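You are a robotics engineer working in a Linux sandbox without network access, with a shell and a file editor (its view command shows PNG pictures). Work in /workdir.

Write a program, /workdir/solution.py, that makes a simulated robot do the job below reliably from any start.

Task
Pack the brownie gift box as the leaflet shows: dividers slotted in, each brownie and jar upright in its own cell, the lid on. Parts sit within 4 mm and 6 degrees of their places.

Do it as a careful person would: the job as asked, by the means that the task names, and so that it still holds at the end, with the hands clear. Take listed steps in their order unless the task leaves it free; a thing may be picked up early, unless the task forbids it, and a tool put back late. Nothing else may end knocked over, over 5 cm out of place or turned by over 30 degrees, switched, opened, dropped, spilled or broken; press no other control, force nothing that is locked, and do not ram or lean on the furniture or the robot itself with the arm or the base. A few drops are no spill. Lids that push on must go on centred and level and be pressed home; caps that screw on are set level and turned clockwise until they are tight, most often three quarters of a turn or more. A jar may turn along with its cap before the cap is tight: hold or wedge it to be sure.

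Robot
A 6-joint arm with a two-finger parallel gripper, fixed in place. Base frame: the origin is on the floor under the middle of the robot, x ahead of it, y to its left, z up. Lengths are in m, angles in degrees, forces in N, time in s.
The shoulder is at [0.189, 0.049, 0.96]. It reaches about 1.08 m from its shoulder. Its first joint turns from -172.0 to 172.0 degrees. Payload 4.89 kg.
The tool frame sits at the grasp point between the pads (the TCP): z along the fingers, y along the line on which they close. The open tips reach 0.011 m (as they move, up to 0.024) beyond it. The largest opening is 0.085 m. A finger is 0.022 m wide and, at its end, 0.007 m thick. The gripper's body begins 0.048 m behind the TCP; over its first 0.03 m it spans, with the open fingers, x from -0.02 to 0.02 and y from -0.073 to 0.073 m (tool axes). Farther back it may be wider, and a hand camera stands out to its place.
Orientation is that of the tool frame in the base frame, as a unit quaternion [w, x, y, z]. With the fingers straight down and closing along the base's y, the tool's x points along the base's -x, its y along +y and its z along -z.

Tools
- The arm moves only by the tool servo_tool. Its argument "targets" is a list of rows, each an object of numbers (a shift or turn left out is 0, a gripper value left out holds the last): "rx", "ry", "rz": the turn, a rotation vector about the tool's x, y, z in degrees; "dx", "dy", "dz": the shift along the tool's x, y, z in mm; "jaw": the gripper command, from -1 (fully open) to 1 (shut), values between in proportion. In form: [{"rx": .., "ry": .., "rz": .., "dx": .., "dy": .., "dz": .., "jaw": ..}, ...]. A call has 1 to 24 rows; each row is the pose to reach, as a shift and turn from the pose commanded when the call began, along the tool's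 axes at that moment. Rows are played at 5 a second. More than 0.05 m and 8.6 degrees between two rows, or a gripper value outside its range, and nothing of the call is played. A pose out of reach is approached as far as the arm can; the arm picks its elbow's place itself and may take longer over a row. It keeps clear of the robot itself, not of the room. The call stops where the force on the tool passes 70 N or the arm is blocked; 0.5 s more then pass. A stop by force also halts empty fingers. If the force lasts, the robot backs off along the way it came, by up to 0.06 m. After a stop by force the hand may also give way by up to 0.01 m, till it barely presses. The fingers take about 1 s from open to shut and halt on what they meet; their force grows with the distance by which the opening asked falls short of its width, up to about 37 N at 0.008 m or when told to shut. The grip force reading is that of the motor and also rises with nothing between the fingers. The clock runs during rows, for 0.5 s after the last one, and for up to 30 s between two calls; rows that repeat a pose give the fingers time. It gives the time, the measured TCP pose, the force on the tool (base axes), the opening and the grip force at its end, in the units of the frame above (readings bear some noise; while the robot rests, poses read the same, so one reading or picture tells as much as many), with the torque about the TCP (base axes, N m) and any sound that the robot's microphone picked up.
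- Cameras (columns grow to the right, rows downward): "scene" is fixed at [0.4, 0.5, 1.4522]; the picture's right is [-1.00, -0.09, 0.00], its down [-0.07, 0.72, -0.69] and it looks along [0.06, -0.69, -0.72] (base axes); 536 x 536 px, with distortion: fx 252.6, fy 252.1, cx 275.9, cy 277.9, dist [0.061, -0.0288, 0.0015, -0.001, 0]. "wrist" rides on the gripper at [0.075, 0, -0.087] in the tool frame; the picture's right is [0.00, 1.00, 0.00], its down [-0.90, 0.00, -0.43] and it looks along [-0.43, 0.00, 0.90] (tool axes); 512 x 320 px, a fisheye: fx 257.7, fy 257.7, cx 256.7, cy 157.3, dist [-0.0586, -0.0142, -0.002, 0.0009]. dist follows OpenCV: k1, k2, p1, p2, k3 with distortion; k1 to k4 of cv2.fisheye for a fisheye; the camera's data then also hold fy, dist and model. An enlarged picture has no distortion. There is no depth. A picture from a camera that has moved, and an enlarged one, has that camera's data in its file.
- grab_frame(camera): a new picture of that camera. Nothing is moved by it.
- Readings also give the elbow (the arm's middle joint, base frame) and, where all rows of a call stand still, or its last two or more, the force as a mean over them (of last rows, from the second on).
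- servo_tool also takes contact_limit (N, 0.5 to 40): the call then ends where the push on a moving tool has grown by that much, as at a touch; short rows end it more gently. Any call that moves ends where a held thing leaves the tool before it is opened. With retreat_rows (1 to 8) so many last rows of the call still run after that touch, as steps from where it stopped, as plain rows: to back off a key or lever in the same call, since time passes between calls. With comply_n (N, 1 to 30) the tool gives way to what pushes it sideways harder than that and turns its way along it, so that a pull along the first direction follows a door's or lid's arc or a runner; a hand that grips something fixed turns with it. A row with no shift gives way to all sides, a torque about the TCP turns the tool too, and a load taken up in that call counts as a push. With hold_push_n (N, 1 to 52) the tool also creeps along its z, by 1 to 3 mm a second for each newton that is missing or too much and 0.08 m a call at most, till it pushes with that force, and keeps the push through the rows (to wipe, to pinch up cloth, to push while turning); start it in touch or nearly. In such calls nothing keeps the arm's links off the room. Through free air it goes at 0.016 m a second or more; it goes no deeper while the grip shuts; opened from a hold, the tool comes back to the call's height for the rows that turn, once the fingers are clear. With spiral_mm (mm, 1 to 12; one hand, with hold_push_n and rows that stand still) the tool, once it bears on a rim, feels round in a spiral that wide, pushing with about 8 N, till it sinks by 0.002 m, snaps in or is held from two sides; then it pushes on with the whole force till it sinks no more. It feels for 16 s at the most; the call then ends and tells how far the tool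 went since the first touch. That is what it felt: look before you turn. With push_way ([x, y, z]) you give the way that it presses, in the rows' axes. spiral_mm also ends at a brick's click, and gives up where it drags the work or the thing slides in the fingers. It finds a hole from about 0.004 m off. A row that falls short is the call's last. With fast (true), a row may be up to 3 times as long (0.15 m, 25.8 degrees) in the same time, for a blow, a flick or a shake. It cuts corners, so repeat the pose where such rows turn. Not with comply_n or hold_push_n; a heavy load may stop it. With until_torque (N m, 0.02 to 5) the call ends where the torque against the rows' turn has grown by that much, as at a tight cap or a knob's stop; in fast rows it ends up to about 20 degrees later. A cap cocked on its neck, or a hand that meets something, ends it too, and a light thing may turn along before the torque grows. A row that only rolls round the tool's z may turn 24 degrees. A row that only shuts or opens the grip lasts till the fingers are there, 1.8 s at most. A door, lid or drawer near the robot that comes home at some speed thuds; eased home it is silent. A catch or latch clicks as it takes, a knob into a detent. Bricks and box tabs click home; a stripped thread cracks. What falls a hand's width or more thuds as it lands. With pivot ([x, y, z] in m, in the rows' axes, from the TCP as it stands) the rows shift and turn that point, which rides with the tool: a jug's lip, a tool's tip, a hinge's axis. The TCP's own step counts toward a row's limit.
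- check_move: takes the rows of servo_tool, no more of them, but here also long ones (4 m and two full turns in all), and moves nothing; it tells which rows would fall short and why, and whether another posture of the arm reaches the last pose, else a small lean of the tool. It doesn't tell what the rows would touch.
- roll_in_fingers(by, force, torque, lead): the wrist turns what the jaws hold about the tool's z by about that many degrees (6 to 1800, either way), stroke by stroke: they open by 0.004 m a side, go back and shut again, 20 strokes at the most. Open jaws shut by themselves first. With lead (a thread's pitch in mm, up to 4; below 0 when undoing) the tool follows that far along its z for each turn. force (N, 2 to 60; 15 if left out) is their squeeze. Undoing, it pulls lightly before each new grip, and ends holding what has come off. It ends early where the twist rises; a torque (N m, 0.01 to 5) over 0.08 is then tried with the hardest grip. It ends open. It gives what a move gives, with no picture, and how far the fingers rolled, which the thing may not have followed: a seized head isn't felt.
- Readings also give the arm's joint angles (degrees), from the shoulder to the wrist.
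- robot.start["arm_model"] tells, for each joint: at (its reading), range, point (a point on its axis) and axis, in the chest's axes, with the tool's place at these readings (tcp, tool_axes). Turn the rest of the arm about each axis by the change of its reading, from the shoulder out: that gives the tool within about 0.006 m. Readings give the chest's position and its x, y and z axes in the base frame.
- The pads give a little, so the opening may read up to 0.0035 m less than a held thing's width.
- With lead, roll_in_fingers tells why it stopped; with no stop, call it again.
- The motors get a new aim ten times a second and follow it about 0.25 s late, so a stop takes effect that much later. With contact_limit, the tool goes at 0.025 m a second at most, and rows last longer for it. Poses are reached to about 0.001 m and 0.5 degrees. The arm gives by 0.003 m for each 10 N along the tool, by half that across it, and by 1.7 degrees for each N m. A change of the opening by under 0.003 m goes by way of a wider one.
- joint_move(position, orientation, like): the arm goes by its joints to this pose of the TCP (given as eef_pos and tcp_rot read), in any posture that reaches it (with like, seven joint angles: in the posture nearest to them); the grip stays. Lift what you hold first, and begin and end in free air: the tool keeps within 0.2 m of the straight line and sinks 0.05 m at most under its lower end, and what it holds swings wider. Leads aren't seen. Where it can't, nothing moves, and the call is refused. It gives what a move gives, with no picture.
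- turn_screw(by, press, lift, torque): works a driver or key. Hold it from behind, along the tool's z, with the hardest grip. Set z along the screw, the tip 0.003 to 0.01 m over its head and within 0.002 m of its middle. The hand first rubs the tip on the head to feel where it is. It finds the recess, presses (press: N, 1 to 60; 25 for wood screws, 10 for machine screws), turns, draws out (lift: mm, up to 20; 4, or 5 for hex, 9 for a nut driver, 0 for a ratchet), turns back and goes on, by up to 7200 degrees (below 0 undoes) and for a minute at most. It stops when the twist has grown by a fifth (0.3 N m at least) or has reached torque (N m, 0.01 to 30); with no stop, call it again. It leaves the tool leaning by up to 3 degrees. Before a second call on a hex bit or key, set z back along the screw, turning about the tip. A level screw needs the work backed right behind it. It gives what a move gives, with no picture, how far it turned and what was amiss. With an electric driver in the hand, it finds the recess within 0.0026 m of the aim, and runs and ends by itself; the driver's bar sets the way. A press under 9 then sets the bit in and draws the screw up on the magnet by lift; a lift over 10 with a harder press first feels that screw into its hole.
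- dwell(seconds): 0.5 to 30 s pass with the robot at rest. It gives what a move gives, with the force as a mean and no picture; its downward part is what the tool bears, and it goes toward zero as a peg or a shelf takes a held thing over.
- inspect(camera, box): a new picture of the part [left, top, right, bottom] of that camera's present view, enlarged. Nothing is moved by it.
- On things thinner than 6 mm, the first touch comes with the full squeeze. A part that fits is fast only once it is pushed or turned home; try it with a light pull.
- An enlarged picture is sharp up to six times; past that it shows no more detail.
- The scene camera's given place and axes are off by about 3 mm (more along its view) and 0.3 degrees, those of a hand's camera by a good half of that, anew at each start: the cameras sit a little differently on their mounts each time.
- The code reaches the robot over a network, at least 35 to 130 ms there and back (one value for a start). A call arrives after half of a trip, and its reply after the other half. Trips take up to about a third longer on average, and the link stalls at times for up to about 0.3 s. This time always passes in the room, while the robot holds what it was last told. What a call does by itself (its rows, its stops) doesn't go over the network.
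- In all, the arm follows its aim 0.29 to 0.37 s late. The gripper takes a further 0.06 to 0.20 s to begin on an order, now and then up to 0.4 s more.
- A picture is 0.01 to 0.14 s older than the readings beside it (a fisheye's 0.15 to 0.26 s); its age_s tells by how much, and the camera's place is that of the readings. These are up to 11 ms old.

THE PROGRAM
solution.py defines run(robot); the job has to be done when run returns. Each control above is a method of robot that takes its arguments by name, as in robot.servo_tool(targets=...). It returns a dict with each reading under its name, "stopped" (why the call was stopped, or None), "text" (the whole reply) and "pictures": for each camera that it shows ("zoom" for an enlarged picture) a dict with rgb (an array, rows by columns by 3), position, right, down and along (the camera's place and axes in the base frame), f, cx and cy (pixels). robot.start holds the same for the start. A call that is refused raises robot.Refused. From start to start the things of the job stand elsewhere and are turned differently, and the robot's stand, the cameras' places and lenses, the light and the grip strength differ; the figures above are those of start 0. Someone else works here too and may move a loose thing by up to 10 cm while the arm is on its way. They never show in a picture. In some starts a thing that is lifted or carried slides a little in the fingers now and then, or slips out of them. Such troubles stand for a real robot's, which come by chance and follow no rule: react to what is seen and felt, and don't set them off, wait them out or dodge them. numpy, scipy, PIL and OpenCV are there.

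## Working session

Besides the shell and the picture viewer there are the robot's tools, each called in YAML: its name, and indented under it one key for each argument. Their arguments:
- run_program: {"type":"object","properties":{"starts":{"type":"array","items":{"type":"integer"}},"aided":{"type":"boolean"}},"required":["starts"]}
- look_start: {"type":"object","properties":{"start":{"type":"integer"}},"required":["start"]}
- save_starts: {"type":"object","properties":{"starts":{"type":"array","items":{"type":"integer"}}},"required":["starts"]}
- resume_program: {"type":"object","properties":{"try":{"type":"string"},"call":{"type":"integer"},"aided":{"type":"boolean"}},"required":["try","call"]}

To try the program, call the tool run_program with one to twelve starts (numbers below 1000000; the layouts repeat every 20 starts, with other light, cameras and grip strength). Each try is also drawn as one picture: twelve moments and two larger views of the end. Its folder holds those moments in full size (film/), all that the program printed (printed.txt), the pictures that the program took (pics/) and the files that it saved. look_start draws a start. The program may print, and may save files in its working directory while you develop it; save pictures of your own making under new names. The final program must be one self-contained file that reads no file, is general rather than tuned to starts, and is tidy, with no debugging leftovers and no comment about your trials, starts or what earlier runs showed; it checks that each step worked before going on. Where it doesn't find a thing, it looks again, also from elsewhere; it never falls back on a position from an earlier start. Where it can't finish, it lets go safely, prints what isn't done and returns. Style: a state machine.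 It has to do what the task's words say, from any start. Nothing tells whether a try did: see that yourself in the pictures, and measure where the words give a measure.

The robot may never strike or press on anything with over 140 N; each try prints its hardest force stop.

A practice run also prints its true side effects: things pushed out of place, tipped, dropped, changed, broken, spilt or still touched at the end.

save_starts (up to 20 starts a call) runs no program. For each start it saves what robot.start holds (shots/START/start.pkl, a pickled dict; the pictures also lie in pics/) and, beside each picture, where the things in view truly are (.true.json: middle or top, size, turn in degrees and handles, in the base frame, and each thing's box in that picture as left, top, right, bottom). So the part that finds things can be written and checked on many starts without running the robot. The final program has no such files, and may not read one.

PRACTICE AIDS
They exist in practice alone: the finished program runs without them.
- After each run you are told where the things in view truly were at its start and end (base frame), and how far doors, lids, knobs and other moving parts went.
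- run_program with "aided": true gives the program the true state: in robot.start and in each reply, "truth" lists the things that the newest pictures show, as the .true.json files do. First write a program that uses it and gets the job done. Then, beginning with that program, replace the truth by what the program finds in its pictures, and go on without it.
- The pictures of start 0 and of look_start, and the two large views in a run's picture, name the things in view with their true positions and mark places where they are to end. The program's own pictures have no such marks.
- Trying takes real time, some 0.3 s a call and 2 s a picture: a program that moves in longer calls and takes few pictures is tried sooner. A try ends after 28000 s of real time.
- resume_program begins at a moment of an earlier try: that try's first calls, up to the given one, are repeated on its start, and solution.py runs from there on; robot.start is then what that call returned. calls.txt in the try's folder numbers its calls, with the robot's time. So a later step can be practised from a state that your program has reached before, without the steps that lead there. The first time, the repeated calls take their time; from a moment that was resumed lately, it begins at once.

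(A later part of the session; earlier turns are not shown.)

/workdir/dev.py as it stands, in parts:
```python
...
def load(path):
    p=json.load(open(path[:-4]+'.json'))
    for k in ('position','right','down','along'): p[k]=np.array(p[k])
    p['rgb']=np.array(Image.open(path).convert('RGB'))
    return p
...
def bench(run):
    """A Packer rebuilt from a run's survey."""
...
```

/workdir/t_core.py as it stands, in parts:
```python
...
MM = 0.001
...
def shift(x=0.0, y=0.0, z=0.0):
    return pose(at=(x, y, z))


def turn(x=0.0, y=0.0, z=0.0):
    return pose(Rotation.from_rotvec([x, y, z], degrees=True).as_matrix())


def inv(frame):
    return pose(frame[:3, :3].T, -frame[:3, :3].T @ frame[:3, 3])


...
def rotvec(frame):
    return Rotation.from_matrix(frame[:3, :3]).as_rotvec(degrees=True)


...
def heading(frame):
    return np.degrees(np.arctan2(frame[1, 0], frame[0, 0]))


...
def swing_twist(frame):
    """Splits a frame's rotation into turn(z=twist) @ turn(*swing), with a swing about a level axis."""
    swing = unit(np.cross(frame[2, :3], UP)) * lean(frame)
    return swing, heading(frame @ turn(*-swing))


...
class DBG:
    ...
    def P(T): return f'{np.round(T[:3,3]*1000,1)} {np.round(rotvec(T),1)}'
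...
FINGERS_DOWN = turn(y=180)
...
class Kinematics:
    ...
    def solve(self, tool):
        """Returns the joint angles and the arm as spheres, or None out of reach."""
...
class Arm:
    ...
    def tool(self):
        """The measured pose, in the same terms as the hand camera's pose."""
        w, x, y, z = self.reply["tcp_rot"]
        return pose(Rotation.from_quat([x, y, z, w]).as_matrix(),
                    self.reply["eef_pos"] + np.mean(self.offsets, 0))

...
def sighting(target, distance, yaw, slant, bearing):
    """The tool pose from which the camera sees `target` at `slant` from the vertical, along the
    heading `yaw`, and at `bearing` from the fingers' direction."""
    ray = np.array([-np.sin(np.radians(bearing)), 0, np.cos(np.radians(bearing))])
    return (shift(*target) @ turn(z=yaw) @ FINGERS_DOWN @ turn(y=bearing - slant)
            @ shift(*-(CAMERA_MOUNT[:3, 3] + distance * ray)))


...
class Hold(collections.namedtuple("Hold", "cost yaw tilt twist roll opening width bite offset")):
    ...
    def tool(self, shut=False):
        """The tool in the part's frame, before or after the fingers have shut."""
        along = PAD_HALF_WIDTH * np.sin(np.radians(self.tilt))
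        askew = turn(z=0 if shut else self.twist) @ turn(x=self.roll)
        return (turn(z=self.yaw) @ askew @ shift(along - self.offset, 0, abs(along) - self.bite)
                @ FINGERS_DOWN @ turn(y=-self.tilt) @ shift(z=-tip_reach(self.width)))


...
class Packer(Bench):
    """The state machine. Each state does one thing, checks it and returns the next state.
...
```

```bash
cd /workdir && cat src/80_job.py; cat dev.py ed.py build.sh rep.sh
```

```text
# ---------------------------------------------------------------- the job

MOST_SETBACKS = 8
RELEASE_GAP = 10 * MM
GIVE = 0.3 * MM  # by how much the arm gives for each newton along the tool
NAMES = {"long": "long divider", "short": "short divider", "toffee": "toffee brownie",
         "pistachio": "pistachio brownie", "raspberry": "raspberry brownie"}


class Packer(Bench):
    """The state machine. Each state does one thing, checks it and returns the next state.
    A state that fails raises Setback, which leads to the state in `fallback`."""

    def __init__(self, robot):
        super().__init__(robot)
        self.robot, self.steps, self.done = robot, packing_order(), []
        self.views = [View(robot.start["pictures"]["scene"]), self.arm.lens]
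        self.fallback, self.setbacks, self.nudges = self.look_around, 0, 0
        self.part = self.hold = self.seat_turn = self.last_seen = None
        self.pressed = False

    def run(self):
        state = self.find_box
        while state:
            DBG.tag = state.__name__; DBG.log(state.__name__, self.steps[0].kind if self.steps else '')  # DBG
            try:
                state = state()
            except (Setback, self.robot.Refused) as setback:
                self.setbacks += 1
                DBG.log('SETBACK', self.arm.reply['time'], state.__name__, self.steps[0].kind if self.steps else '', setback, str(self.arm.reply.get('stopped'))[:30], np.round(apply(inv(self.table), self.arm.tool[:3, 3]) * 1000) if self.box is not None else '')  # DBG
                state = self.fallback if self.setbacks < MOST_SETBACKS else self.give_up

    @property
    def step(self):
        """The part that is due, at its place in the box."""
        return self.steps[0].at(self.box @ self.steps[0].pose)

    def cell_walls(self):
        return box_walls(self.box) + [part.blocks[0].moved(self.box) for part in self.done if isinstance(part, Divider)]

    # ---- getting to know the table

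    def find_box(self):
        chart = Chart(shift(z=TABLE_HEIGHT + RIM_HEIGHT), (-0.3, 1), (-0.9, 0.9), 4 * MM)
        if not any(self.confirm_box(guess) for _, guess in find_box(self.views, chart, np.arange(-90, 90, 3.0), 2)):
            raise Setback("the box is not in view")
        self.views = [self.arm.look()]
        self.white = find_white(self.views[0], self.table)
        self.map_fixtures(self.views, doubt=0.06)
        self.fallback = self.measure_box
        return self.measure_box

    def look_around(self):
        """Takes new pictures from high up, in another direction each time."""
        yaw = (0, -35, 35, -70)[self.setbacks % 4]
        self.box, foot = None, self.arm.kinematics.foot
        self.go(shift(*foot[:2], TABLE_HEIGHT + 0.38) @ turn(z=yaw) @ shift(x=0.42) @ FINGERS_DOWN, FULL_OPENING)
        self.views = [View(self.robot.grab_frame(camera="scene")["pictures"]["scene"]), self.arm.look()]
        return self.find_box

    def measure_box(self):
        """Measures the box from four sides, together with the camera's place on its mount."""
        views = []
        for yaw, slant, bearing in ((0, 3, 15), (90, 18, 18), (-90, 18, 18), (0, 30, 18)):
            self.go(sighting(self.box[:3, 3], 0.22 + 0.01 * self.setbacks, heading(self.box) + yaw, slant, bearing))
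            views.append(self.arm.look(self.rim_corners(6 * MM)))
        fit = fit_box(views, self.box)
        DBG.log('      CAL', round(fit.support('rim'), 2), round(fit.support('slot'), 2), DBG.P(fit.pose), DBG.P(fit.correction))  # DBG
        DBG.save('box', (fit.pose, fit.correction))  # DBG
        if fit.support() < 0.75 - 0.04 * self.setbacks:
            raise Setback("the box could not be measured")
        self.arm.correction = fit.correction
        self.set_box(fit.pose)
        self.fallback = self.survey
        return self.survey

    def survey(self):
        views = [self.look_at_table(spot, 0.2, yaw=10 * self.setbacks) for spot in SURVEY_SPOTS]
        self.map_fixtures(views + self.views, doubt=0.01)
        self.map_parts(views, ("long", "lid"))
        self.map_bare_table(views)
        DBG.log('      MAP', len(self.room.parts), [part.kind[:4] for part in self.room.parts])  # DBG
        self.fallback, self.setbacks = self.recover, 0
        return self.locate

    # ---- one part after the other

    def locate(self):
        """Hovers over the part that is due and measures it and its neighbours afresh."""
        candidates = self.mapped(self.step.kind)[:1 if isinstance(self.step, Divider) else None]
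        if not candidates:
            return self.search
        plans = [(*plan, part) for part in candidates if (plan := self.room.plan_grasp(part))]
        if not plans:
            self.last_seen = candidates[0].pose
            self.room.parts.remove(candidates[0])
            raise Setback("there is no room for the fingers")
        _, hold, part = min(plans, key=lambda plan: plan[0])
        self.last_seen = part.pose
        self.go(shift(z=HOVER) @ part.pose @ hold.tool(), max(hold.opening, 30 * MM))
        view = self.arm.look(part.bounds(0.05 if isinstance(part, Sweet) else 0.015))
        self.part = self.remeasure(part, [view])
        self.map_sweets([view], sure=[self.part])
        if self.part is None:
            raise Setback("the part is not where it was")
        if apart(part.pose, self.part.pose) > 10 * MM:
            return self.locate
        return self.grasp

    def search(self):
        """Looks for the part that is due: where it was last seen, then all over the table."""
        kind, looks = self.step.kind, [(spot, 0.19, 0.34) for spot in SURVEY_SPOTS]
        if self.last_seen is not None:
            spot = (inv(self.table) @ self.last_seen)[:2, 3]
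            looks = [(spot, 0.16, 0.3)] + sorted(looks, key=lambda look: np.linalg.norm(look[0] - spot))
        for spot, radius, distance in looks:
            view = self.look_at_table(spot, radius, distance, yaw=(0, 0, 40, -40)[self.setbacks % 4])
            self.map_parts([view], [kind])
            if len(self.mapped(kind)) >= sum(step.kind == kind for step in self.steps):
                break
        if not self.mapped(kind):
            raise Setback("the part is nowhere to be seen")
        return self.locate

    def grasp(self):
        plan = self.room.plan_grasp(self.part)
        if plan is None:
            raise Setback("there is no room for the fingers")
        self.hold = hold = plan[1]
        tool = self.part.pose @ hold.tool()
        self.go(shift(z=25 * MM) @ tool, hold.opening, skip=[self.part])
        self.move(tool, contact_limit=6)
        self.arm.grip(self.part.squeeze(hold))
        if not self.holding():
            raise Setback("the fingers did not close on the part")
        self.room.parts.remove(self.part)
        self.pressed = False
        self.part = self.part.at(tool @ inv(hold.tool(shut=True)))
        x, _, z = (inv(self.arm.tool) @ tool)[:3, 3]
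        self.load = self.part.at(shift(x, 0, z) @ inv(hold.tool(shut=True)))
        self.racked = [slot for slot in self.racked if slot not in self.slots_of(self.part)]
        self.move(shift(z=20 * MM) @ self.arm.aim, shift(z=HOVER) @ self.arm.aim, step=25 * MM, rest=0)
        return self.carry

    def holding(self):
        return abs(self.arm.opening - self.hold.width) < min(3.5 * MM, self.hold.width / 2) \
            and self.arm.reply["finger_force"] > 4

    def seat_tool(self, yaw):
        """The tool's pose with the load in its place, turned by `yaw`."""
        return self.step.pose @ turn(z=yaw) @ inv(self.load.pose)

    def over_seat(self, yaw, height):
        """The tool's pose with the load over its place and its foot this high above the rim."""
        return shift(z=height - self.steps[0].pose[2, 3] + self.load.height) @ self.seat_tool(yaw)

    def release_tool(self, yaw):
        """The tool's pose for letting go. The fingers do not fit into a cell and stop just above it."""
        tool = self.seat_tool(yaw)
        if not isinstance(self.step, Sweet):
            return tool
        hand = np.vstack([apply(inv(self.box) @ tool, hand_skin(self.hold.width + gap)) for gap in (0, RELEASE_GAP)])
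        hand = hand[(np.abs(hand[:, :2]) < BOX_HALF + 5 * MM).all(1)]
        tops = np.where((np.abs(hand[:, :2]) < BOX_INNER - 2 * MM).all(1), Divider.height - BOX_DEPTH, 0)
        return shift(z=max((tops - hand[:, 2]).max() + 1.2 * MM, 0)) @ tool

    def carry(self):
        now, skin = swing_twist(self.arm.aim @ FINGERS_DOWN)[1], hand_skin(self.hold.opening)

        def merit(yaw):
            tool = self.release_tool(yaw)
            gap = min(self.room.clearance(t, skin, ["box", "jig"]) for t in (tool, self.over_seat(yaw, 25 * MM)))
            swing = abs(wrap(swing_twist(tool @ FINGERS_DOWN)[1] - now))
            return 3 * min(gap, 15 * MM) - (tool @ self.load.pose)[2, 3] - swing / 90 * MM

        self.seat_turn = max(self.step.turns, key=merit)
        inset = 25 * MM * isinstance(self.load, Divider)  # shows its end against the box's plain floor
        self.go(self.over_seat(self.seat_turn, 25 * MM) @ shift(-inset))
        return self.align

    def align(self):
        """Measures how the part sits between the fingers."""
        part = self.load.at(self.arm.tool @ self.load.pose)
        view = self.arm.look(part.bounds(12 * MM))
        fit = part.fit_held(view)
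        DBG.log('      held', round(fit.support(), 2), round(fit.support('end'), 2), DBG.P(inv(part.pose) @ fit.pose))  # DBG
        if fit.support() < 0.72 or isinstance(part, Divider) and fit.support("end") < 0.5 or not self.holding():
            raise Setback("the part is not seen in the fingers")
        self.load = part.at(inv(view.tool) @ fit.pose)
        if isinstance(part, Divider):
            self.track_box(view, part.blocks)
        return self.set_aside if self.hold.roll else self.insert

    def insert(self):
        """Feels the part into its opening, then presses it home or lowers it as far as it goes."""
        yaw, press = self.seat_turn, self.step.press
        goal = self.release_tool(yaw)
        self.move(self.over_seat(yaw, 22 * MM), step=15 * MM)
        entered = (self.arm.move(self.over_seat(yaw, 4 * MM), step=5 * MM, contact_limit=5)
                   and self.arm.move(self.over_seat(yaw, -6 * MM), step=2 * MM, contact_limit=5))
        if entered:
            self.arm.move(shift(z=-GIVE * 1.3 * press) @ goal, step=5 * MM, contact_limit=press or 5)
        short = self.arm.tool[2, 3] - goal[2, 3]
        DBG.log('      insert', entered, DBG.P(inv(self.step.pose @ turn(z=self.seat_turn)) @ self.arm.tool @ self.load.pose), round(short * 1000, 1), self.arm.force)  # DBG
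        if not entered or short > self.step.slack or not self.holding():
            raise Setback("the part did not go in")
        self.pressed = abs(short) < 2.5 * MM
        return self.confirm if isinstance(self.load, Sweet) else self.release

    def confirm(self):
        """Makes sure that a sweet has not caught on an edge and swung round between the fingers."""
        part = self.load.at(self.arm.tool @ self.load.pose)
        fit = part.fit_held(self.arm.look(part.bounds(12 * MM)), self.cell_walls())
        off = np.linalg.norm((inv(self.step.pose) @ fit.pose)[:2, 3])
        DBG.log('      confirm', round(fit.support(), 2), DBG.P(inv(part.pose) @ fit.pose), round(off * 1000, 1))  # DBG
        if fit.support() < 0.6 or lean(fit.pose) > 15 or off > 7 * MM:
            raise Setback("the part has turned in the fingers")
        return self.release

    def release(self):
        self.arm.grip(self.hold.width + RELEASE_GAP)
        self.load, self.last_seen = None, self.step.pose
        self.move(shift(z=40 * MM) @ self.arm.aim, rest=0)
        return self.check

    def check(self):
        """Looks into the box, from several sides if need be; the step is done if the part sits right."""
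        now = swing_twist(self.arm.aim @ FINGERS_DOWN)[1]
        yaws = sorted(heading(self.box) + np.arange(-90, 181, 90), key=lambda yaw: abs(wrap(yaw - now)))
        if not any(self.see_seated(yaws[attempt:], slant) for attempt, slant in enumerate((0, 10, 20))):
            raise Setback("the part is not in its place")
        error = inv(self.step.pose) @ self.part.pose
        if isinstance(self.part, Sweet):
            if self.nudges < 3 and (np.linalg.norm(error[:3, 3]) > 2.8 * MM or abs(heading(error)) > 4.2):
                return self.centre
        elif not self.pressed or error[2, 3] > 3 * MM and self.nudges < 2:
            return self.tamp
        if np.linalg.norm(error[:3, 3]) > 4 * MM or abs(heading(error)) > 6:
            raise Setback("the part sits askew")
        self.done.append(self.steps.pop(0))
        self.setbacks, self.nudges, self.last_seen = 0, 0, None
        return self.locate if self.steps else self.finish

    def see_seated(self, yaws, slant):
        """Measures the box and the part that is due in it; tells whether that part is there."""
        if isinstance(self.step, Sweet):
            view = self.look_at(self.step.bounds(8 * MM), 0.22, yaws, (slant, slant + 10))
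            self.track_box(self.arm.look(self.rim_corners(8 * MM)))
            fit = self.step.fit_seated(view, self.cell_walls())
            seated = sweet_kind([view], fit.pose, self.step.round, self.white, ()) == self.step.kind
        else:
            view = self.look_at(self.rim_corners(8 * MM), 0.25, yaws, (slant + 14, 30))
            if isinstance(self.step, Divider):
                self.track_box(view)
            fit = self.step.fit_seated(view, ())
            seated = isinstance(self.step, Lid) or golden([view], self.step.at(fit.pose).top(), self.white) > 0.5
        step = self.step  # DBG
        DBG.seat(f'{self.arm.reply["time"]:.0f}', step.kind[:4], f'{fit.support("top", "seam"):.1f}', *np.round((inv(step.pose) @ fit.pose)[:2, 3] * 1000, 1), round(heading(inv(step.pose) @ fit.pose)), '' if seated else 'UNNAMED')  # DBG
        self.part = self.step.at(fit.pose)
        return seated and fit.support("top", "seam") > 0.5

    def touch_top(self, height):
        """Brings the shut fingers to just above the middle of the part's top; returns the pose of touch."""
        yaw = swing_twist(self.arm.aim @ FINGERS_DOWN)[1] - heading(self.part.pose)
        touch = self.part.pose @ turn(z=90 * round(yaw / 90)) @ shift(z=height + tip_reach(0)) @ FINGERS_DOWN
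        self.go(shift(z=25 * MM) @ touch, 0.0)
        return touch

    def tamp(self):
        """Presses a divider or the lid home with the finger tips and checks its height by touch."""
        self.nudges, self.part = self.nudges + 1, self.step
        touch = self.touch_top(Lid.bow[2] if isinstance(self.part, Lid) else 0)
        self.arm.move(shift(z=-GIVE * 1.3 * self.part.press) @ touch, step=5 * MM, contact_limit=self.part.press)
        proud = self.arm.tool[2, 3] - touch[2, 3]
        DBG.say('TAMP', round(proud * 1000, 1), end='; ')  # DBG
        self.move(shift(z=40 * MM) @ self.arm.aim, step=20 * MM, rest=0)
        self.pressed = abs(proud) < 3 * MM
        if not self.pressed:
            self.room.parts.insert(0, self.part.at(shift(z=proud) @ self.part.pose))
            raise Setback("the part does not go home")
        return self.check

    def centre(self):
        """Draws a sweet to the middle of its cell with a light touch of the shut fingers on its top.
        A brownie that is turned is first squared against a wall."""
        self.nudges += 1
        self.move(shift(z=1.5 * MM) @ self.touch_top(0), step=6 * MM, contact_limit=3)
        self.arm.follow([self.arm.aim] * 6, hold_push_n=4)
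        error = inv(self.step.pose) @ self.part.pose
        if abs(heading(error)) > 3:
            wall = max((out for out, _ in SIDES), key=lambda out: out @ error[:3, 3])
            self.drag(self.step.pose @ shift(*wall * 6 * MM))
            self.part = self.part.at(self.step.pose @ shift(*wall * 3 * MM))
        self.drag(self.step.pose)
        self.move(shift(z=40 * MM) @ self.arm.aim, step=20 * MM, rest=0)
        return self.check

    def drag(self, goal):
        self.arm.move(goal @ inv(self.part.pose) @ self.arm.aim, step=MM, hold_push_n=4)

    # ---- setbacks and the end

    def recover(self):
        if self.load and self.holding():
            if isinstance(self.load, Sweet) and self.setbacks % 2 == 0:
                return self.set_aside
            return self.put_back if self.setbacks == 5 else self.lift_out
        dropped, self.load = self.load, None
        if self.arm.opening < FULL_OPENING - 5 * MM and self.hold:
            self.arm.grip(max(self.hold.opening, self.arm.opening))
        if dropped:
            self.last_seen = self.arm.tool
        self.rise()
        if dropped and apart(self.last_seen, self.step.pose) < 0.08:
            return self.check
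        return self.locate if self.last_seen is None else self.search

    def rise(self):
        self.arm.move(shift(z=max(self.room.hub[2, 3] - 0.03 - self.arm.aim[2, 3], 0)) @ self.arm.aim, step=20 * MM)

    def lift_out(self):
        self.rise()
        return self.level if isinstance(self.load, Divider) else self.carry

    def level(self):
        """Stands a divider on the box's near wall and takes a new grip, in case it has slid."""
        wall = self.box @ shift(-(BOX_HALF[0] + BOX_INNER[0]) / 2, 0, Divider.height) @ turn(z=90)
        now = swing_twist(self.arm.aim @ FINGERS_DOWN)[1]
        upright = inv(self.hold.tool(shut=True))
        tool = min((wall @ turn(z=yaw) @ inv(upright) for yaw in self.load.turns),
                   key=lambda tool: abs(wrap(swing_twist(tool @ FINGERS_DOWN)[1] - now)))
        self.go(shift(z=30 * MM) @ tool)
        self.arm.move(tool, step=4 * MM, contact_limit=4)
        self.arm.grip(self.hold.width + 3.5 * MM)
        self.move(tool, step=4 * MM, contact_limit=8)
        self.arm.grip(0)
        self.load = self.load.at(shift(z=self.arm.tool[2, 3] - tool[2, 3]) @ upright)
        self.move(shift(z=25 * MM) @ self.arm.aim, step=15 * MM, rest=0)
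        return self.carry

    def set_aside(self):
        """Stands a sweet in the open, where it can be taken with a better hold."""
        yaw = heading(self.arm.aim @ self.load.pose)
        tools = [shift(*spot + self.load.height * UP) @ turn(z=yaw + change) @ inv(self.load.pose)
                 for spot in self.free_spots()[:40:4] for change in (0, 45, -45, 90, -90, 180)]
        skin = hand_skin(self.hold.opening)
        tool = max(tools, key=lambda tool: min(self.room.clearance(tool, skin, ["table"]), self.room.ENOUGH))
        self.part = self.load.at(tool @ self.load.pose)
        return self.put_back

    def put_back(self):
        """Sets the part down at its place on the table."""
        tool = self.part.pose @ inv(self.load.pose)
        self.rise()
        self.go(shift(z=HOVER) @ tool)
        self.arm.move(shift(z=-3 * MM) @ tool, step=5 * MM, contact_limit=3)
        if self.arm.tool[2, 3] > tool[2, 3] + 14 * MM and self.setbacks < MOST_SETBACKS:
            self.bare = self.bare[np.linalg.norm(self.bare - self.part.pose[:3, 3], axis=1) > 0.08]
            raise Setback("something is in the way")
        self.arm.grip(self.hold.opening)
        self.load, self.last_seen = None, self.part.pose
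        self.rise()
        self.room.parts.insert(0, self.part)
        return self.locate

    def give_up(self):
        try:
            if self.load and self.holding():
                self.put_back()
            self.load = None
            self.arm.grip(max(self.arm.opening, self.hold.opening if self.hold else 0))
            self.rise()
        except (Setback, self.robot.Refused):
            print("The hand could not be brought clear.")
        print("Not done:", ", ".join(NAMES.get(step.kind, step.kind) for step in self.steps))

    def finish(self):
        print("The box is packed and its lid is on.")


def run(robot):
    Packer(robot).run()
import numpy as np, cv2, json, pickle, glob
from PIL import Image
def load(path):
    p=json.load(open(path[:-4]+'.json'))
    for k in ('position','right','down','along'): p[k]=np.array(p[k])
    p['rgb']=np.array(Image.open(path).convert('RGB'))
    return p
def proj(p,X):
    X=np.asarray(X,float)
    R=np.array([p['right'],p['down'],p['along']])
    c=(X-p['position'])@R.T
    m=p.get('model')
    f=p['f'];fy=p.get('fy',f)
    if m=='fisheye':
        r=np.hypot(c[...,0],c[...,1])+1e-12;th=np.arctan2(r,c[...,2]);k=p['dist']
        td=th*(1+k[0]*th**2+k[1]*th**4+k[2]*th**6+k[3]*th**8)
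        x,y=c[...,0]/r*td,c[...,1]/r*td
        x=np.where(th<1.15,x,99)
    else:
        z=np.maximum(c[...,2],1e-6)
        x,y=c[...,0]/z,c[...,1]/z
        if m=='radial':
            k1,k2,p1,p2,k3=p['dist'];r2=x*x+y*y;g=1+k1*r2+k2*r2**2+k3*r2**3
            x,y=np.where(r2<2.5,x*g+2*p1*x*y+p2*(r2+2*x*x),99),y*g+p1*(r2+2*y*y)+2*p2*x*y
    return np.stack([f*x+p['cx'],fy*y+p['cy']],-1)
def ortho(p,z,x0,x1,y0,y1,res):
    xs=np.arange(x1,x0,-res);ys=np.arange(y1,y0,-res)
    X,Y=np.meshgrid(xs,ys,indexing='ij')
    uv=proj(p,np.stack([X,Y,np.full_like(X,z)],-1)).astype(np.float32)
    return cv2.remap(p['rgb'],uv[...,0],uv[...,1],cv2.INTER_LINEAR)
def scatter(groups,out,xr,yr,size=800):
    from PIL import ImageDraw
    im=Image.new('RGB',(size,size),'white'); d=ImageDraw.Draw(im)
    cols=['red','green','blue','orange','magenta','black','cyan','brown','gray','purple','olive','teal','gold']
    f=lambda x,y:((x-xr[0])/(xr[1]-xr[0])*size,size-(y-yr[0])/(yr[1]-yr[0])*size)
    for t in np.arange(-3,3,.2):
        d.line([f(t,yr[0]),f(t,yr[1])],fill='#ddd'); d.line([f(xr[0],t),f(xr[1],t)],fill='#ddd')
        d.text((f(t,0)[0],size-12),f'{t:.1f}',fill='black'); d.text((0,f(0,t)[1]),f'{t:.1f}',fill='black')
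    for k,(n,L) in enumerate(groups.items()):
        for x,y in L: u,v=f(x,y); d.ellipse([u-2,v-2,u+2,v+2],fill=cols[k%13])
        d.text((40,10+12*k),n,fill=cols[k%13])
    im.save(out)
def views(run,tags=None):
    """Views of a run with their tags."""
    import t_core as C
    metas=[]
    with open(f'{run}/views.pkl','rb') as f:
        while True:
            try: metas.append(pickle.load(f))
            except EOFError: break
    if tags: metas=[m for m in metas if m['tag'] in tags or m['n'] in tags]
    ims={}
    for p in sorted(glob.glob(f'{run}/pics/*.png')):
        a=np.array(Image.open(p).convert('RGB')); ims[int(a.astype(int).sum())]=(a,p)
    out=[]
    for m in metas:
        if m['key'] not in ims: continue
        v=C.View(dict(m['pic'],rgb=ims[m['key']][0]),m['correction'],m['opening']); v.tag=m['tag']; v.n=m['n']; v.path=ims[m['key']][1]; v.meta=m
        out.append(v)
    return out
def draw(v,items,scale=1,im=None):
    """items: (outline or points, pose, colour)"""
    import t_core as C
    if im is None: im=cv2.resize(v.rgb,None,fx=scale,fy=scale,interpolation=cv2.INTER_CUBIC)
    for o,P,c in items:
        pts=C.apply(P,o.points if hasattr(o,'points') else o)
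        if hasattr(o,'points'):
            ray=C.unit(v.eye-pts); n=C.unit(np.cross(ray,o.along@P[:3,:3].T)); n*=np.sign((n*(o.out@P[:3,:3].T)).sum(1))[:,None]
            pts=(pts+n*o.radius[:,None])[o.turned_to(C.apply(C.inv(P),v.eye))]
        if not len(pts): continue
        for u in (v.project(pts)+.5)*scale-.5:
            if np.abs(u).max()<5000: cv2.circle(im,(int(u[0]*16),int(u[1]*16)),14,c,-1,cv2.LINE_AA,4)
    return im
def sheet(ims,out,cols=3,scale=1):
    h=max(i.shape[0] for i in ims);w=max(i.shape[1] for i in ims)
    W=np.zeros((h*((len(ims)+cols-1)//cols),w*cols,3),np.uint8)
    for k,i in enumerate(ims): W[h*(k//cols):h*(k//cols)+i.shape[0],w*(k%cols):w*(k%cols)+i.shape[1]]=i
    if scale!=1: W=cv2.resize(W,None,fx=scale,fy=scale,interpolation=cv2.INTER_AREA)
    Image.fromarray(W).save(out)
def bench(run):
    """A Packer rebuilt from a run's survey."""
    import t_core as C, re, types
    s=int(re.search(r'start(\d+)',run).group(1))
    import os
    st=pickle.load(open(f'/workdir/shots/{s if os.path.exists(f"/workdir/shots/{s}") else s%20}/start.pkl','rb'))
    b=C.Packer(types.SimpleNamespace(start=st,Refused=KeyError))
    box,corr=pickle.load(open(run+'/box.pkl','rb')); b.set_box(box); b.arm.correction=corr
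    b.all=views(run); first=[v for v in b.all if v.tag=='find_box'][-1]
    b.white=C.find_white(first,b.table); b.sv=[v for v in b.all if v.tag=='survey']
    b.map_fixtures(b.sv+[first],0)
    return b
def sub(path,old,new,cnt=1):
    path='/workdir/src/'+path
    s=open(path).read(); assert s.count(old)>=1,(path,old[:60]); open(path,'w').write(s.replace(old,new,cnt))
def between(path,a,b,new):
    path='/workdir/src/'+path
    s=open(path).read(); i=s.index(a); j=s.index(b,i) if b else len(s); open(path,'w').write(s[:i]+new+s[j:])
#!/bin/bash
# build.sh [main]: development build
cd /workdir; cat src/10_geom.py src/05_dbg.py $(ls src/[2-9]*.py) $1 > solution.py; cp solution.py t_core.py
#!/bin/bash
# rep.sh run-prefix : setbacks, nudges, tamps
for r in runs/$1*; do echo "== $r: centre $(grep -c '^centre' $r/log.txt) tamp $(grep -c '^tamp' $r/log.txt) level $(grep -c '^level' $r/log.txt) minroute $(grep route $r/log.txt | awk '{print $2}' | sort -n | head -3 | tr '\n' ' ')"; grep SETBACK $r/log.txt | cut -c9-130; done
```

```bash
cd /workdir && cp -r src src_014 && grep -n -B14 -A3 SETBACK runs/014_start63/log.txt | cut -c1-330 | sed -n 1,120p
```

```text
243-SEAT 223 shor 0.9 0.3 0.0 0 
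244-locate jar
245-      plan jar 23.3 (0.0, 0.0, 0.0, 0.0, 0.0, 0.053, 0.039, 0.012, 0.0)
246-      plan jar 25.8 (0.0, 0.0, 0.0, 0.0, 0.0, 0.053, 0.039, 0.012, 0.0)
247-      route 20 1
248-    t226.1 n9 [ 103.8 -396.2  856.4] err[ 0.4 -0.3  0.9] F[-0.17, -0.28, 0.01] T[-0.01, -0.01, -0.01] w52.8 g0.0    
249-    view 29 locate
250-      remeasure jar 0.98 0.8 [ 0.6 -0.8 -1. ] [1.2 3.9 0.1] z -0.0002 lean 0.5
251-grasp jar
252-      plan jar 23.8 (0.0, 0.0, 0.0, 0.0, 0.0, 0.053, 0.039, 0.012, 0.0)
253-      route 20 1
254-    t228.6 n6 [ 104.2 -397.8  809.4] err[ 0.6 -0.1 -0.2] F[0.01, -0.28, -0.21] T[-0.02, 0.0, 0.02] w52.8 g0.1    
255-    t230.7 n3 [ 104.3 -398.1  784.2] err[ 0.7 -0.4 -0.4] F[0.17, -0.15, -0.11] T[0.01, -0.04, 0.0] w52.8 g0.1 {'contact_limit': 6}   
256-    t232.5 n3 [ 104.3 -398.1  784.2] err[ 0.5 -0.3 -0.3] F[0.13, 0.08, 0.0] T[0.02, 0.03, 0.01] w34.8 g0.1    
257:SETBACK 232.5 grasp jar the fingers did not close on the part None [-154. -118.   44.]
258-recover jar
259-    t234.2 n3 [ 104.3 -398.1  784.2] err[ 0.5 -0.3 -0.3] F[-0.04, 0.16, 0.05] T[0.02, 0.02, -0.01] w52.7 g0.1    
260-    t236.6 n8 [ 103.1 -396.6  855.8] err[-0.7  1.2 -0.3] F[0.15, 0.28, -0.03] T[0.0, 0.0, 0.03] w52.7 g0.0    
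261-search jar
262-      route 20 1
263-    t237.7 n6 [  97.  -391.3  889. ] err[  6.5  -8.1 -54.3] F[-0.5, 0.5, 0.0] T[0.0, 0.0, 0.02] w84.7 g0.0    {'out of reach, approached as far as the arm can': "row 2 (row 2: the arm would meet the robot's body; short by 0.01 m and 1.0 degrees)"}
264:SETBACK 237.7 search jar a move was cut short None [-164. -119.  149.]
265-recover jar
266-    t239.1 n3 [  96.9 -391.3  888.9] err[-0.1  0.  -0.1] F[0.04, 0.19, -0.04] T[0.0, -0.04, -0.01] w84.7 g0.0    
267-search jar
268-      route 20 1
269-    t240.3 n10 [  96.7 -391.6  890. ] err[ 11.8   3.3 -53.3] F[0.5, 0.0, 0.2] T[0.0, -0.03, 0.02] w84.7 g0.0    {'out of reach, approached as far as the arm can': "row 2 (row 2: the arm would meet the robot's body; short by 0.008 m and 6.0 degrees)"}
270:SETBACK 240.3 search jar a move was cut short None [-164. -119.  150.]
271-recover jar
272-    t241.6 n3 [  96.7 -391.6  890. ] err[0. 0. 0.] F[-0.1, 0.14, -0.14] T[0.03, -0.01, -0.02] w84.7 g0.1    
273-search jar
274-      route 20 1
275-    t242.8 n10 [  96.7 -391.6  890. ] err[ -5.5 -13.8 -53.3] F[-0.1, -0.8, 0.3] T[-0.01, -0.02, 0.01] w84.7 g0.0    {'out of reach, approached as far as the arm can': "row 2 (row 2: the arm would meet the robot's body; short by 0.009 m and 7.0 degrees)"}
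276:SETBACK 242.8 search jar a move was cut short None [-164. -119.  150.]
277-recover jar
278-    t244.1 n3 [  96.7 -391.6  890. ] err[0. 0. 0.] F[0.12, -0.04, 0.07] T[-0.02, -0.02, -0.01] w84.7 g0.0    
279-search jar
280-      route 20 1
281-    t245.2 n6 [  96.7 -391.6  890. ] err[  6.2  -8.4 -53.3] F[0.7, -0.4, -0.3] T[0.01, 0.04, 0.02] w84.7 g0.0    {'out of reach, approached as far as the arm can': "row 1 (row 1: the arm would meet the robot's body; short by 0.008 m and 1.0 degrees)"}
282:SETBACK 245.2 search jar a move was cut short None [-164. -119.  150.]
283-recover jar
284-    t246.5 n3 [  96.7 -391.6  890. ] err[0. 0. 0.] F[-0.15, 0.33, 0.09] T[-0.02, -0.01, -0.02] w84.7 g0.1    
285-search jar
286-      route 20 1
287-    t247.5 n6 [  96.7 -391.6  890. ] err[  6.2  -8.4 -53.3] F[-0.1, 0.1, 0.1] T[0.03, 0.0, 0.0] w84.7 g0.1    {'out of reach, approached as far as the arm can': "row 1 (row 1: the arm would meet the robot's body; short by 0.008 m and 1.0 degrees)"}
288:SETBACK 247.5 search jar a move was cut short None [-164. -119.  150.]
289-recover jar
290-    t248.8 n3 [  96.7 -391.6  890. ] err[0. 0. 0.] F[-0.12, 0.1, -0.01] T[0.01, 0.02, 0.02] w84.7 g0.1    
291-search jar
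292-      route 20 1
293-    t249.8 n10 [  96.7 -391.6  890. ] err[ 11.8   3.3 -53.3] F[0.7, -0.7, 0.0] T[0.0, 0.0, 0.01] w84.7 g0.0    {'out of reach, approached as far as the arm can': "row 1 (row 1: the arm would meet the robot's body; short by 0.003 m and 2.0 degrees)"}
294:SETBACK 249.8 search jar a move was cut short None [-164. -119.  150.]
295-recover jar
296-    t251.2 n3 [  96.7 -391.6  890. ] err[0. 0. 0.] F[0.25, -0.05, 0.02] T[0.01, 0.01, 0.02] w84.7 g0.0    
297-search jar
298-      route 20 1
299-    t252.3 n10 [  96.8 -391.6  890. ] err[ -5.4 -13.8 -53.3] F[-0.6, 0.3, 0.5] T[0.03, 0.0, 0.0] w84.7 g0.0    {'out of reach, approached as far as the arm can': "row 2 (row 2: the arm would meet the robot's body; short by 0.008 m and 6.0 degrees)"}
300:SETBACK 252.3 search jar a move was cut short None [-164. -119.  150.]
301-give_up jar
302-    t253.7 n3 [  96.8 -391.6  890. ] err[0. 0. 0.] F[-0.02, -0.06, -0.03] T[-0.02, -0.01, 0.02] w84.7 g0.1    
303-    t255.0 n3 [  96.8 -391.6  890. ] err[0. 0. 0.] F[0.1, 0.13, 0.12] T[0.01, 0.0, 0.01] w84.7 g0.0    
```

```bash
cd /workdir && cat t_i.py; ls; ls runs | head -60; cat truth.py
```

```text
import sys,glob,re,time; from dev import *; from t_core import *
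DBG.log=lambda *a:None
def cases():
    for run in sorted(glob.glob('runs/013*')):
        log=open(run+'/log.txt').read().split('\n'); L={}
        for i,l in enumerate(log):
            if l.startswith('grasp'):
                m=re.search(r'plan (\w+) ([\d.]+) \((.*)\)',log[i+1])
                if m: hold=Hold(*eval(m.group(3)))
            if l.startswith('align') and l.split()[1] not in('long','short','lid'): L[int(log[i+1].split()[1])]=(l.split()[1],hold)
        for v in views(run,list(L)):
            kind,hold=L[v.n]; yield run[-2:],v,hold,Sweet(kind,v.tool@inv(hold.tool(True)))
def err(a,b,round_):
    e=inv(a)@b; return np.linalg.norm(apply(e,(0,0,-.03))-(0,0,-.03))*1000, lean(e)
if __name__=='__main__':
    rng=np.random.default_rng(1); bad=0;n=0; ims=[]; t0=time.time(); sup=[]
    for s,v,hold,p in cases():
        ref=p.fit_held(v)
        if s=='41' and v.n in (75,76):
            ims.append(draw(v,[(p.outline,ref.pose,(0,255,255))],1)); print(v.n,DBG.P(inv(p.pose)@ref.pose),ref.support())
            q=p.at(v.tool@inv(hold.tool())); f=q.fit_held(v); ims.append(draw(v,[(p.outline,f.pose,(0,255,255))],1)); print(v.n,DBG.P(inv(p.pose)@f.pose),f.support()); continue
        for k in range(2):
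            d=v.tool@shift(rng.normal(0,3)*MM,rng.normal(0,.5)*MM,-rng.uniform(0,8)*MM)@turn(rng.normal(0,3),rng.uniform(-20,20),rng.normal(0,3))@inv(v.tool)
            f=p.at(d@ref.pose).fit_held(v); e=err(ref.pose,f.pose,p.round); n+=1
            if e[0]>1.5: bad+=1; print(s,v.n,p.kind,hold.tilt,'ref %.2f got %.2f'%(ref.support(),f.support()),np.round(e,1))
        sup.append(ref.support())
    print(bad,n,time.time()-t0,np.percentile(sup,[0,5,25,50])); sheet(ims,'v/a.png',4,.75)
build.sh
dev.py
ed.py
ends.py
holds.py
lib0.py
main_div.py
main_survey.py
main_sw.py
mont.py
pics
rep.sh
runs
shots
solution.py
src
src_012
src_013
src_014
src_old1
start0
t1.py
t_box.py
t_c.py
t_c2.py
t_c3.py
t_c4.py
t_c5.py
t_cal.py
t_col.py
t_core.py
t_d.py
t_e.py
t_f.py
t_fit.py
t_g.py
t_h.py
t_i.py
t_i2.py
t_i3.py
t_l.py
t_l2.py
t_lid.py
t_m.py
t_pl.py
t_r.py
t_s.py
t_s2.py
t_shape.py
t_z.py
truth.py
v
002_start6
003_start12
004_start12
005_start12
006_start19
006_start3
008_start0
008_start1
008_start13
008_start8
009_start13
010_start13
011_start13
012_start21
012_start24
012_start26
012_start38
013_start41
013_start42
013_start44
013_start45
013_start47
013_start58
014_start60
014_start61
014_start63
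014_start66
014_start68
014_start69
014_start70
014_start71
014_start72
014_start74
014_start75
014_start76
import json,numpy as np
BOX={0:(.56,-.04,0),1:(.71,-.14,0),2:(.61,-.09,0),3:(.2974,-.425,-45),4:(.66,-.04,0),5:(.56,-.14,0),6:(.66,-.19,0),7:(.51,-.09,0),8:(.66,-.14,0),9:(.66,-.09,0),10:(.56,-.04,0),11:(.61,-.19,0),12:(.51,-.04,0),13:(.61,-.09,0),14:(.56,-.14,0),15:(.66,-.09,0),16:(.66,-.14,0),17:(.61,-.04,0),18:(.66,-.04,0),19:(.61,-.14,0)}
def things(s):
    T={}
    for c in ('scene','wrist'):
        for t in json.load(open(f'/workdir/shots/{s%20}/pics/000_{c}.true.json'))['things']: T[(t['name'],tuple(t['centre']))]=t
    return list(T.values())
```

```bash
cd /workdir && cat > main_probe.py <<'EOF'

def run(robot):
    p = Packer(robot); arm = p.arm
    print({k: v for k, v in robot.start.items() if k not in ('pictures', 'text')})
    def chk(poses):
        back = inv(arm.aim)
        rows = [dict(zip(("dx", "dy", "dz", "rx", "ry", "rz"), map(float, [*s[:3, 3] / MM, *rotvec(s)]))) for s in (back @ t for t in poses)]
        return robot.check_move(targets=rows)
    t0 = None
    for goal in [shift(.3, -.4, .95) @ FINGERS_DOWN, shift(.103, -.396, .856) @ FINGERS_DOWN, shift(.09, -.383, .943) @ FINGERS_DOWN, shift(.09, -.3, .943) @ FINGERS_DOWN, shift(.09, -.2, .943) @ FINGERS_DOWN,shift(1.6, -.2, .943) @ FINGERS_DOWN]:
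        r = chk([goal]); print(DBG.P(goal), r)
    r = chk([shift(.09, -.2, .943) @ FINGERS_DOWN, shift(.3, -.4, .95) @ FINGERS_DOWN]); print(r)
    print(robot.dwell(seconds=0.5)['time'])
EOF
./build.sh main_probe.py; grep -n "foot\|joint" runs/014_start63/log.txt | head -3; python3 - <<'EOF'
import pickle,numpy as np
for s in (3,23,0,20,6):
    st=pickle.load(open(f'/workdir/shots/{s}/start.pkl','rb'))
    print(s,st['chest position'],st['arm_model']['point'][0],st['eef_pos'],st['joint angles'])
EOF
```

```text
3 [0.0001, -0.0001, 0.9599] [0.06, 0.0, 0.0] [-0.028, -0.5596, 0.9971] [-112.6, 11.3, 0.0, 99.2, 110.6, 90.0, -112.6]
23 [-0.0, 0.0001, 0.96] [0.06, 0.0, 0.0] [0.0277, -0.5992, 1.0094] [-106.0, 15.2, 0.0, 92.5, 107.6, 90.0, -105.9]
0 [0.0, -0.0, 0.9599] [0.06, 0.0, 0.0] [0.3497, -0.3822, 1.0773] [-69.1, -3.6, 0.0, 103.1, 99.5, 90.0, -69.1]
20 [0.0001, 0.0002, 0.9601] [0.06, 0.0, 0.0] [0.4278, 0.2218, 1.0617] [12.9, -10.4, 0.0, 111.3, 100.9, 90.0, 12.9]
6 [0.0, -0.0, 0.9602] [0.06, 0.0, 0.0] [0.5455, 0.1379, 1.0041] [0.4, 2.7, 0.0, 108.0, 110.7, 90.0, 0.4]
```

run_program:
  starts: [63]

```text
start 63: the program ran to its end; ended at 2 s after 8 calls; force stops 0; side effects: none; picture: runs/015_start63/film.png
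truly, at the start (base frame, m): long gold divider middle [0.525, -0.156, 0.762], turned -59.0 degrees; long gold divider middle [0.494, -0.175, 0.762], turned -59.0 degrees; short gold divider middle [0.463, -0.193, 0.762], turned -59.0 degrees; short gold divider middle [0.432, -0.212, 0.762], turned -59.0 degrees; short gold divider middle [0.401, -0.23, 0.762], turned -59.0 degrees; toffee sauce jar middle [0.104, -0.397, 0.757], turned -53.0 degrees; toffee sauce jar middle [0.076, -0.568, 0.763], turned -157.0 degrees; toffee brownie middle [0.022, -0.661, 0.761], turned 13.0 degrees; toffee brownie middle [0.059, -0.749, 0.759], turned 26.0 degrees; toffee brownie middle [-0.096, -0.575, 0.755], turned -96.0 degrees; toffee brownie middle [0.163, -0.546, 0.761], turned 86.0 degrees; pistachio brownie middle [0.029, -0.481, 0.758], turned 108.0 degrees; pistachio brownie middle [0.201, -0.896, 0.755], turned -152.0 degrees; raspberry brownie middle [-0.052, -0.519, 0.755], turned 149.0 degrees; raspberry brownie middle [0.321, -0.613, 0.755], turned 144.0 degrees; blondie middle [0.236, -0.709, 0.761], turned -80.0 degrees
truly, at the end (base frame, m): long gold divider middle [0.525, -0.156, 0.762], turned -59.0 degrees; long gold divider middle [0.494, -0.175, 0.762], turned -59.0 degrees; short gold divider middle [0.463, -0.193, 0.762], turned -59.0 degrees; short gold divider middle [0.432, -0.212, 0.762], turned -59.0 degrees; short gold divider middle [0.401, -0.23, 0.762], turned -59.0 degrees; toffee sauce jar middle [0.104, -0.397, 0.757], turned -53.0 degrees; toffee sauce jar middle [0.076, -0.568, 0.763], turned -157.0 degrees; toffee brownie middle [0.022, -0.661, 0.761], turned 13.0 degrees; toffee brownie middle [0.059, -0.749, 0.759], turned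 26.0 degrees; toffee brownie middle [-0.096, -0.575, 0.755], turned -96.0 degrees; toffee brownie middle [0.163, -0.546, 0.761], turned 86.0 degrees; pistachio brownie middle [0.029, -0.481, 0.758], turned 108.0 degrees; pistachio brownie middle [0.201, -0.896, 0.755], turned -152.0 degrees; raspberry brownie middle [-0.052, -0.519, 0.755], turned 149.0 degrees; raspberry brownie middle [0.321, -0.613, 0.755], turned 144.0 degrees; blondie middle [0.236, -0.709, 0.761], turned -80.0 degrees
{'stopped': None, 'time': 0.0, 'eef_pos': [0.4558, -0.1761, 1.0442], 'tcp_rot': [0.0, 0.0, 1.0, 0.0], 'contact_force': [-0.5, 0.5, -0.3], 'ft_torque': [-0.02, -0.02, -0.05], 'grip_width': 0.0853, 'finger_force': 0.1, 'joint angles': [-42.0, -9.3, 0.0, 113.1, 103.8, 90.0, -42.0], 'elbow': [0.0132, 0.0508, 1.3809], 'chest position': [0.0, -0.0, 0.9599], 'chest axes': [[1.0, 0.0002, 0.0], [-0.0002, 1.0, 0.0], [0.0, 0.0, 1.0]], 'arm_model': {'at': [-41.99, -9.33, 0.0, 113.07, 103.77, 90.03, -42.02], 'range': [[-170.0, 170.0], [-95.0, 112.0], [0.0, 0.0], [2.0, 164.0], [-66.0, 273.0], [-170.0, 170.0], [-175.0, 175.0]], 'point': [[0.06, 0.0, 0.0], [0.1523, 0.1026, 0.0], [0.1523, 0.1026, 0.0], [0.0135, 0.0513, 0.4194], [0.2965, -0.2035, 0.3263], [0.3815, -0.1091, 0.3263], [0.4558, -0.1761, 0.2263]], 'axis': [[0.0, 0.0, 1.0], [0.6691, 0.7432, 0.0], [0.0, 0.0, 0.0], [0.6691, 0.7432, 0.0], [-0.6691, -0.7432, 0.0], [-0.7432, 0.6691, -0.0005], [0.0, -0.0007, -1.0]], 'slides': [False, False, False, False, False, False, False], 'tcp': [0.4558, -0.1762, 0.0843], 'tool_axes': [[-1.0, -0.0004, 0.0], [-0.0004, 1.0, -0.0007], [0.0, -0.0007, -1.0]]}}
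[ 300. -400.  950.] [  0. 180.   0.] {'stopped': None, 'text': 'every row is in reach', 'every row is in reach': '', 'pictures': {}}
[ 103. -396.  856.] [  0. 180.   0.] {'stopped': None, 'text': 'every row is in reach', 'every row is in reach': '', 'pictures': {}}
[  90. -383.  943.] [  0. 180.   0.] {'stopped': None, 'text': 'every row is in reach', 'every row is in reach': '', 'pictures': {}}
[  90. -300.  943.] [  0. 180.   0.] {'stopped': None, 'text': 'every row is in reach', 'every row is in reach': '', 'pictures': {}}
[  90. -200.  943.] [  0. 180.   0.] {'stopped': None, 'text': 'every row is in reach', 'every row is in reach': '', 'pictures': {}}
[1600. -200.  943.] [  0. 180.   0.] {'stopped': None, 'text': 'would fall short: row 1 (row 1: joint 3 at its end (1 is at the shoulder); short by 0.686 m and 0.0 degrees; no clear posture reaches the last pose from here)', 'would fall short': 'row 1 (row 1: joint 3 at its end (1 is at the shoulder); short by 0.686 m and 0.0 degrees; no clear posture reaches the last pose from here)', 'pictures': {}}
{'stopped': None, 'text': 'every row is in reach', 'every row is in reach': '', 'pictures': {}}
1.7
```

```bash
cd /workdir && grep -n "" runs/014_start63/calls.txt | tail -22 | cut -c1-420; python3 - <<'EOF'
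from dev import *; from t_core import *
b=bench('runs/014_start63')
v=b.all[-1]; print(v.n,DBG.P(v.tool), swing_twist(v.tool@FINGERS_DOWN)); print(b.arm.kinematics.solve(v.tool)[0]); print(heading(b.table))
t=sighting(np.array([.104,-.397,.74]),.3,heading(b.table),20,14); print(DBG.P(t),b.arm.kinematics.solve(t)[0])
t=sighting(np.array([.104,-.397,.74]),.3,heading(b.table)+40,20,14); print(DBG.P(t),b.arm.kinematics.solve(t)[0])
EOF
```

```text
110:110 226.1 s servo_tool
111:111 226.2 s inspect
112:112 228.6 s servo_tool
113:113 230.7 s servo_tool
114:114 232.5 s servo_tool
115:115 234.2 s servo_tool
116:116 236.6 s servo_tool
117:117 237.7 s servo_tool
118:118 239.1 s servo_tool
119:119 240.3 s servo_tool
120:120 241.6 s servo_tool
121:121 242.8 s servo_tool
122:122 244.1 s servo_tool
123:123 245.2 s servo_tool
124:124 246.5 s servo_tool
125:125 247.5 s servo_tool
126:126 248.8 s servo_tool
127:127 249.8 s servo_tool
128:128 251.2 s servo_tool
129:129 252.3 s servo_tool
130:130 253.7 s servo_tool
131:131 255.0 s servo_tool
29 [ 103.5 -396.2  856.5] [ 68.7 162.6  -5. ] (array([-1.64853923, -4.37882239,  0.        ]), np.float64(-45.79831547288822))
[-105.30228751   -0.62382128    0.          139.08157982  142.10359493
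   87.06550316  -59.4105564 ]
-45.421361685896905
[  90.7 -383.5  943.2] [ 67.3 160.9  -3.5] [-109.48876081  -13.71508159    0.          133.27066418  122.18724536
   84.60603798  -63.94341028]
[  85.2 -395.2  943.2] [  8.2 173.8  -0.4] [-109.97338922   -9.84054841    0.          129.1667294   117.81344341
   84.19315354 -104.62875457]
```

View /workdir/runs/014_start63/film.png

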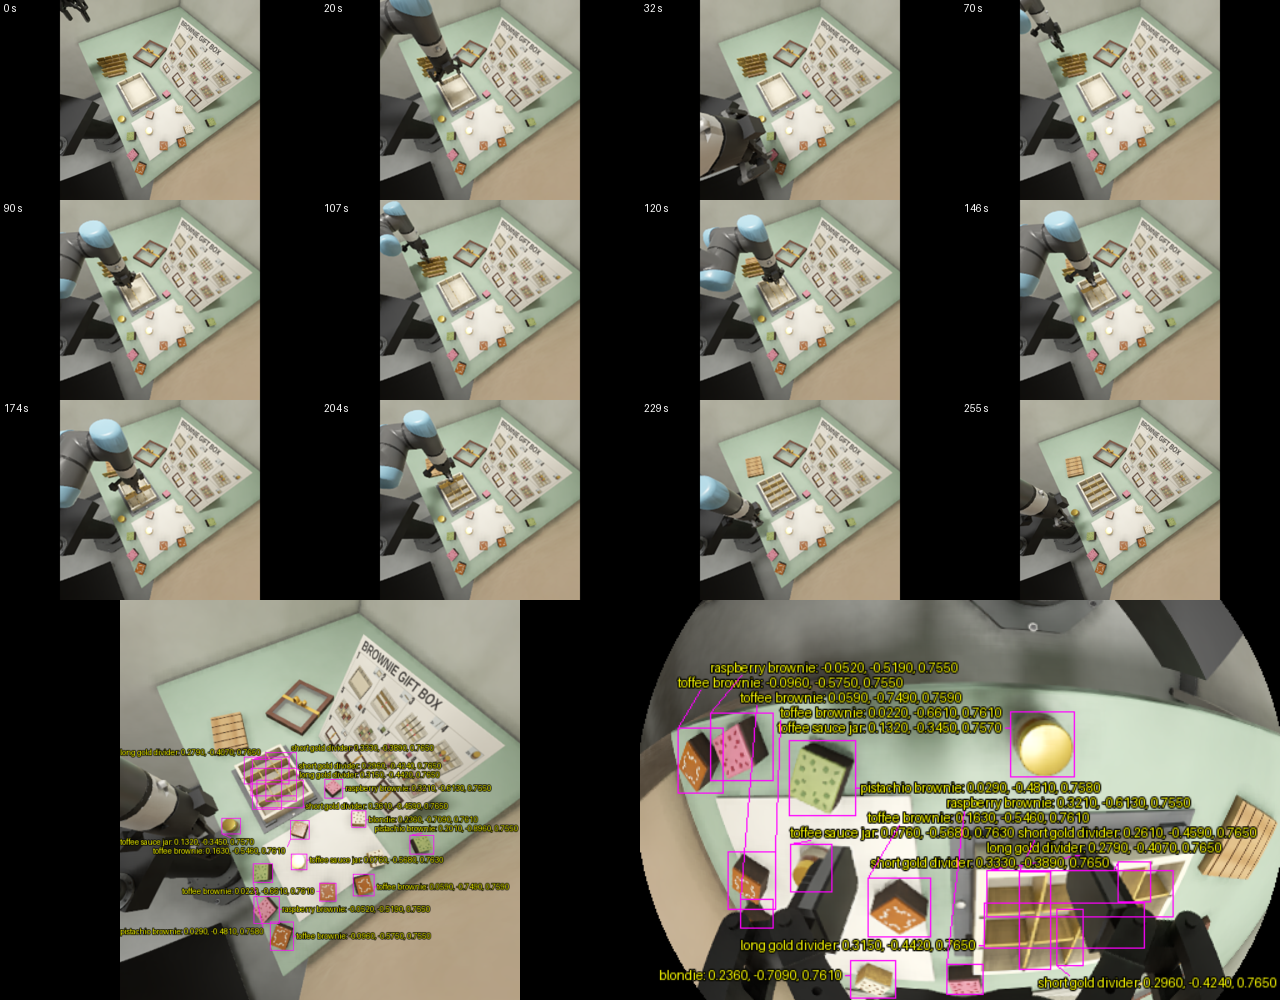

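```bash
cd /workdir && cat > main_probe.py <<'EOF'

import re, pickle
def run(robot):
    p = Packer(robot); arm = p.arm
    def chk(poses):
        back = inv(arm.aim)
        rows = [dict(zip(("dx", "dy", "dz", "rx", "ry", "rz"), map(float, [*s[:3, 3] / MM, *rotvec(s)]))) for s in (back @ t for t in poses)]
        return robot.check_move(targets=rows)
    out = []
    for pan in (-110, -80, -50, -20, 10, 40):
        for z in (0.78, 0.86, 0.94, 1.02, 1.12):
            for yaw, tilt in ((0, 0), (0, 30), (0,-30), (90, 0), (-90, 0)):
                mk = lambda r: shift(0.06, 0, z) @ turn(z=pan) @ shift(r) @ turn(z=yaw) @ turn(y=-tilt) @ FINGERS_DOWN
                try:
                    r = chk([shift(0.06, 0, 1.05) @ turn(z=(pan - 24) / 2) @ shift(.55) @ turn(z=yaw / 2) @ FINGERS_DOWN, mk(0.58), mk(0.15)])['text']
                except robot.Refused as e:
                    r = 'refused ' + str(e)
                out.append((pan, z, yaw, tilt, r))
    pickle.dump(out, open('probe.pkl', 'wb'))
EOF
./build.sh main_probe.py
```

```text
(no output)
```

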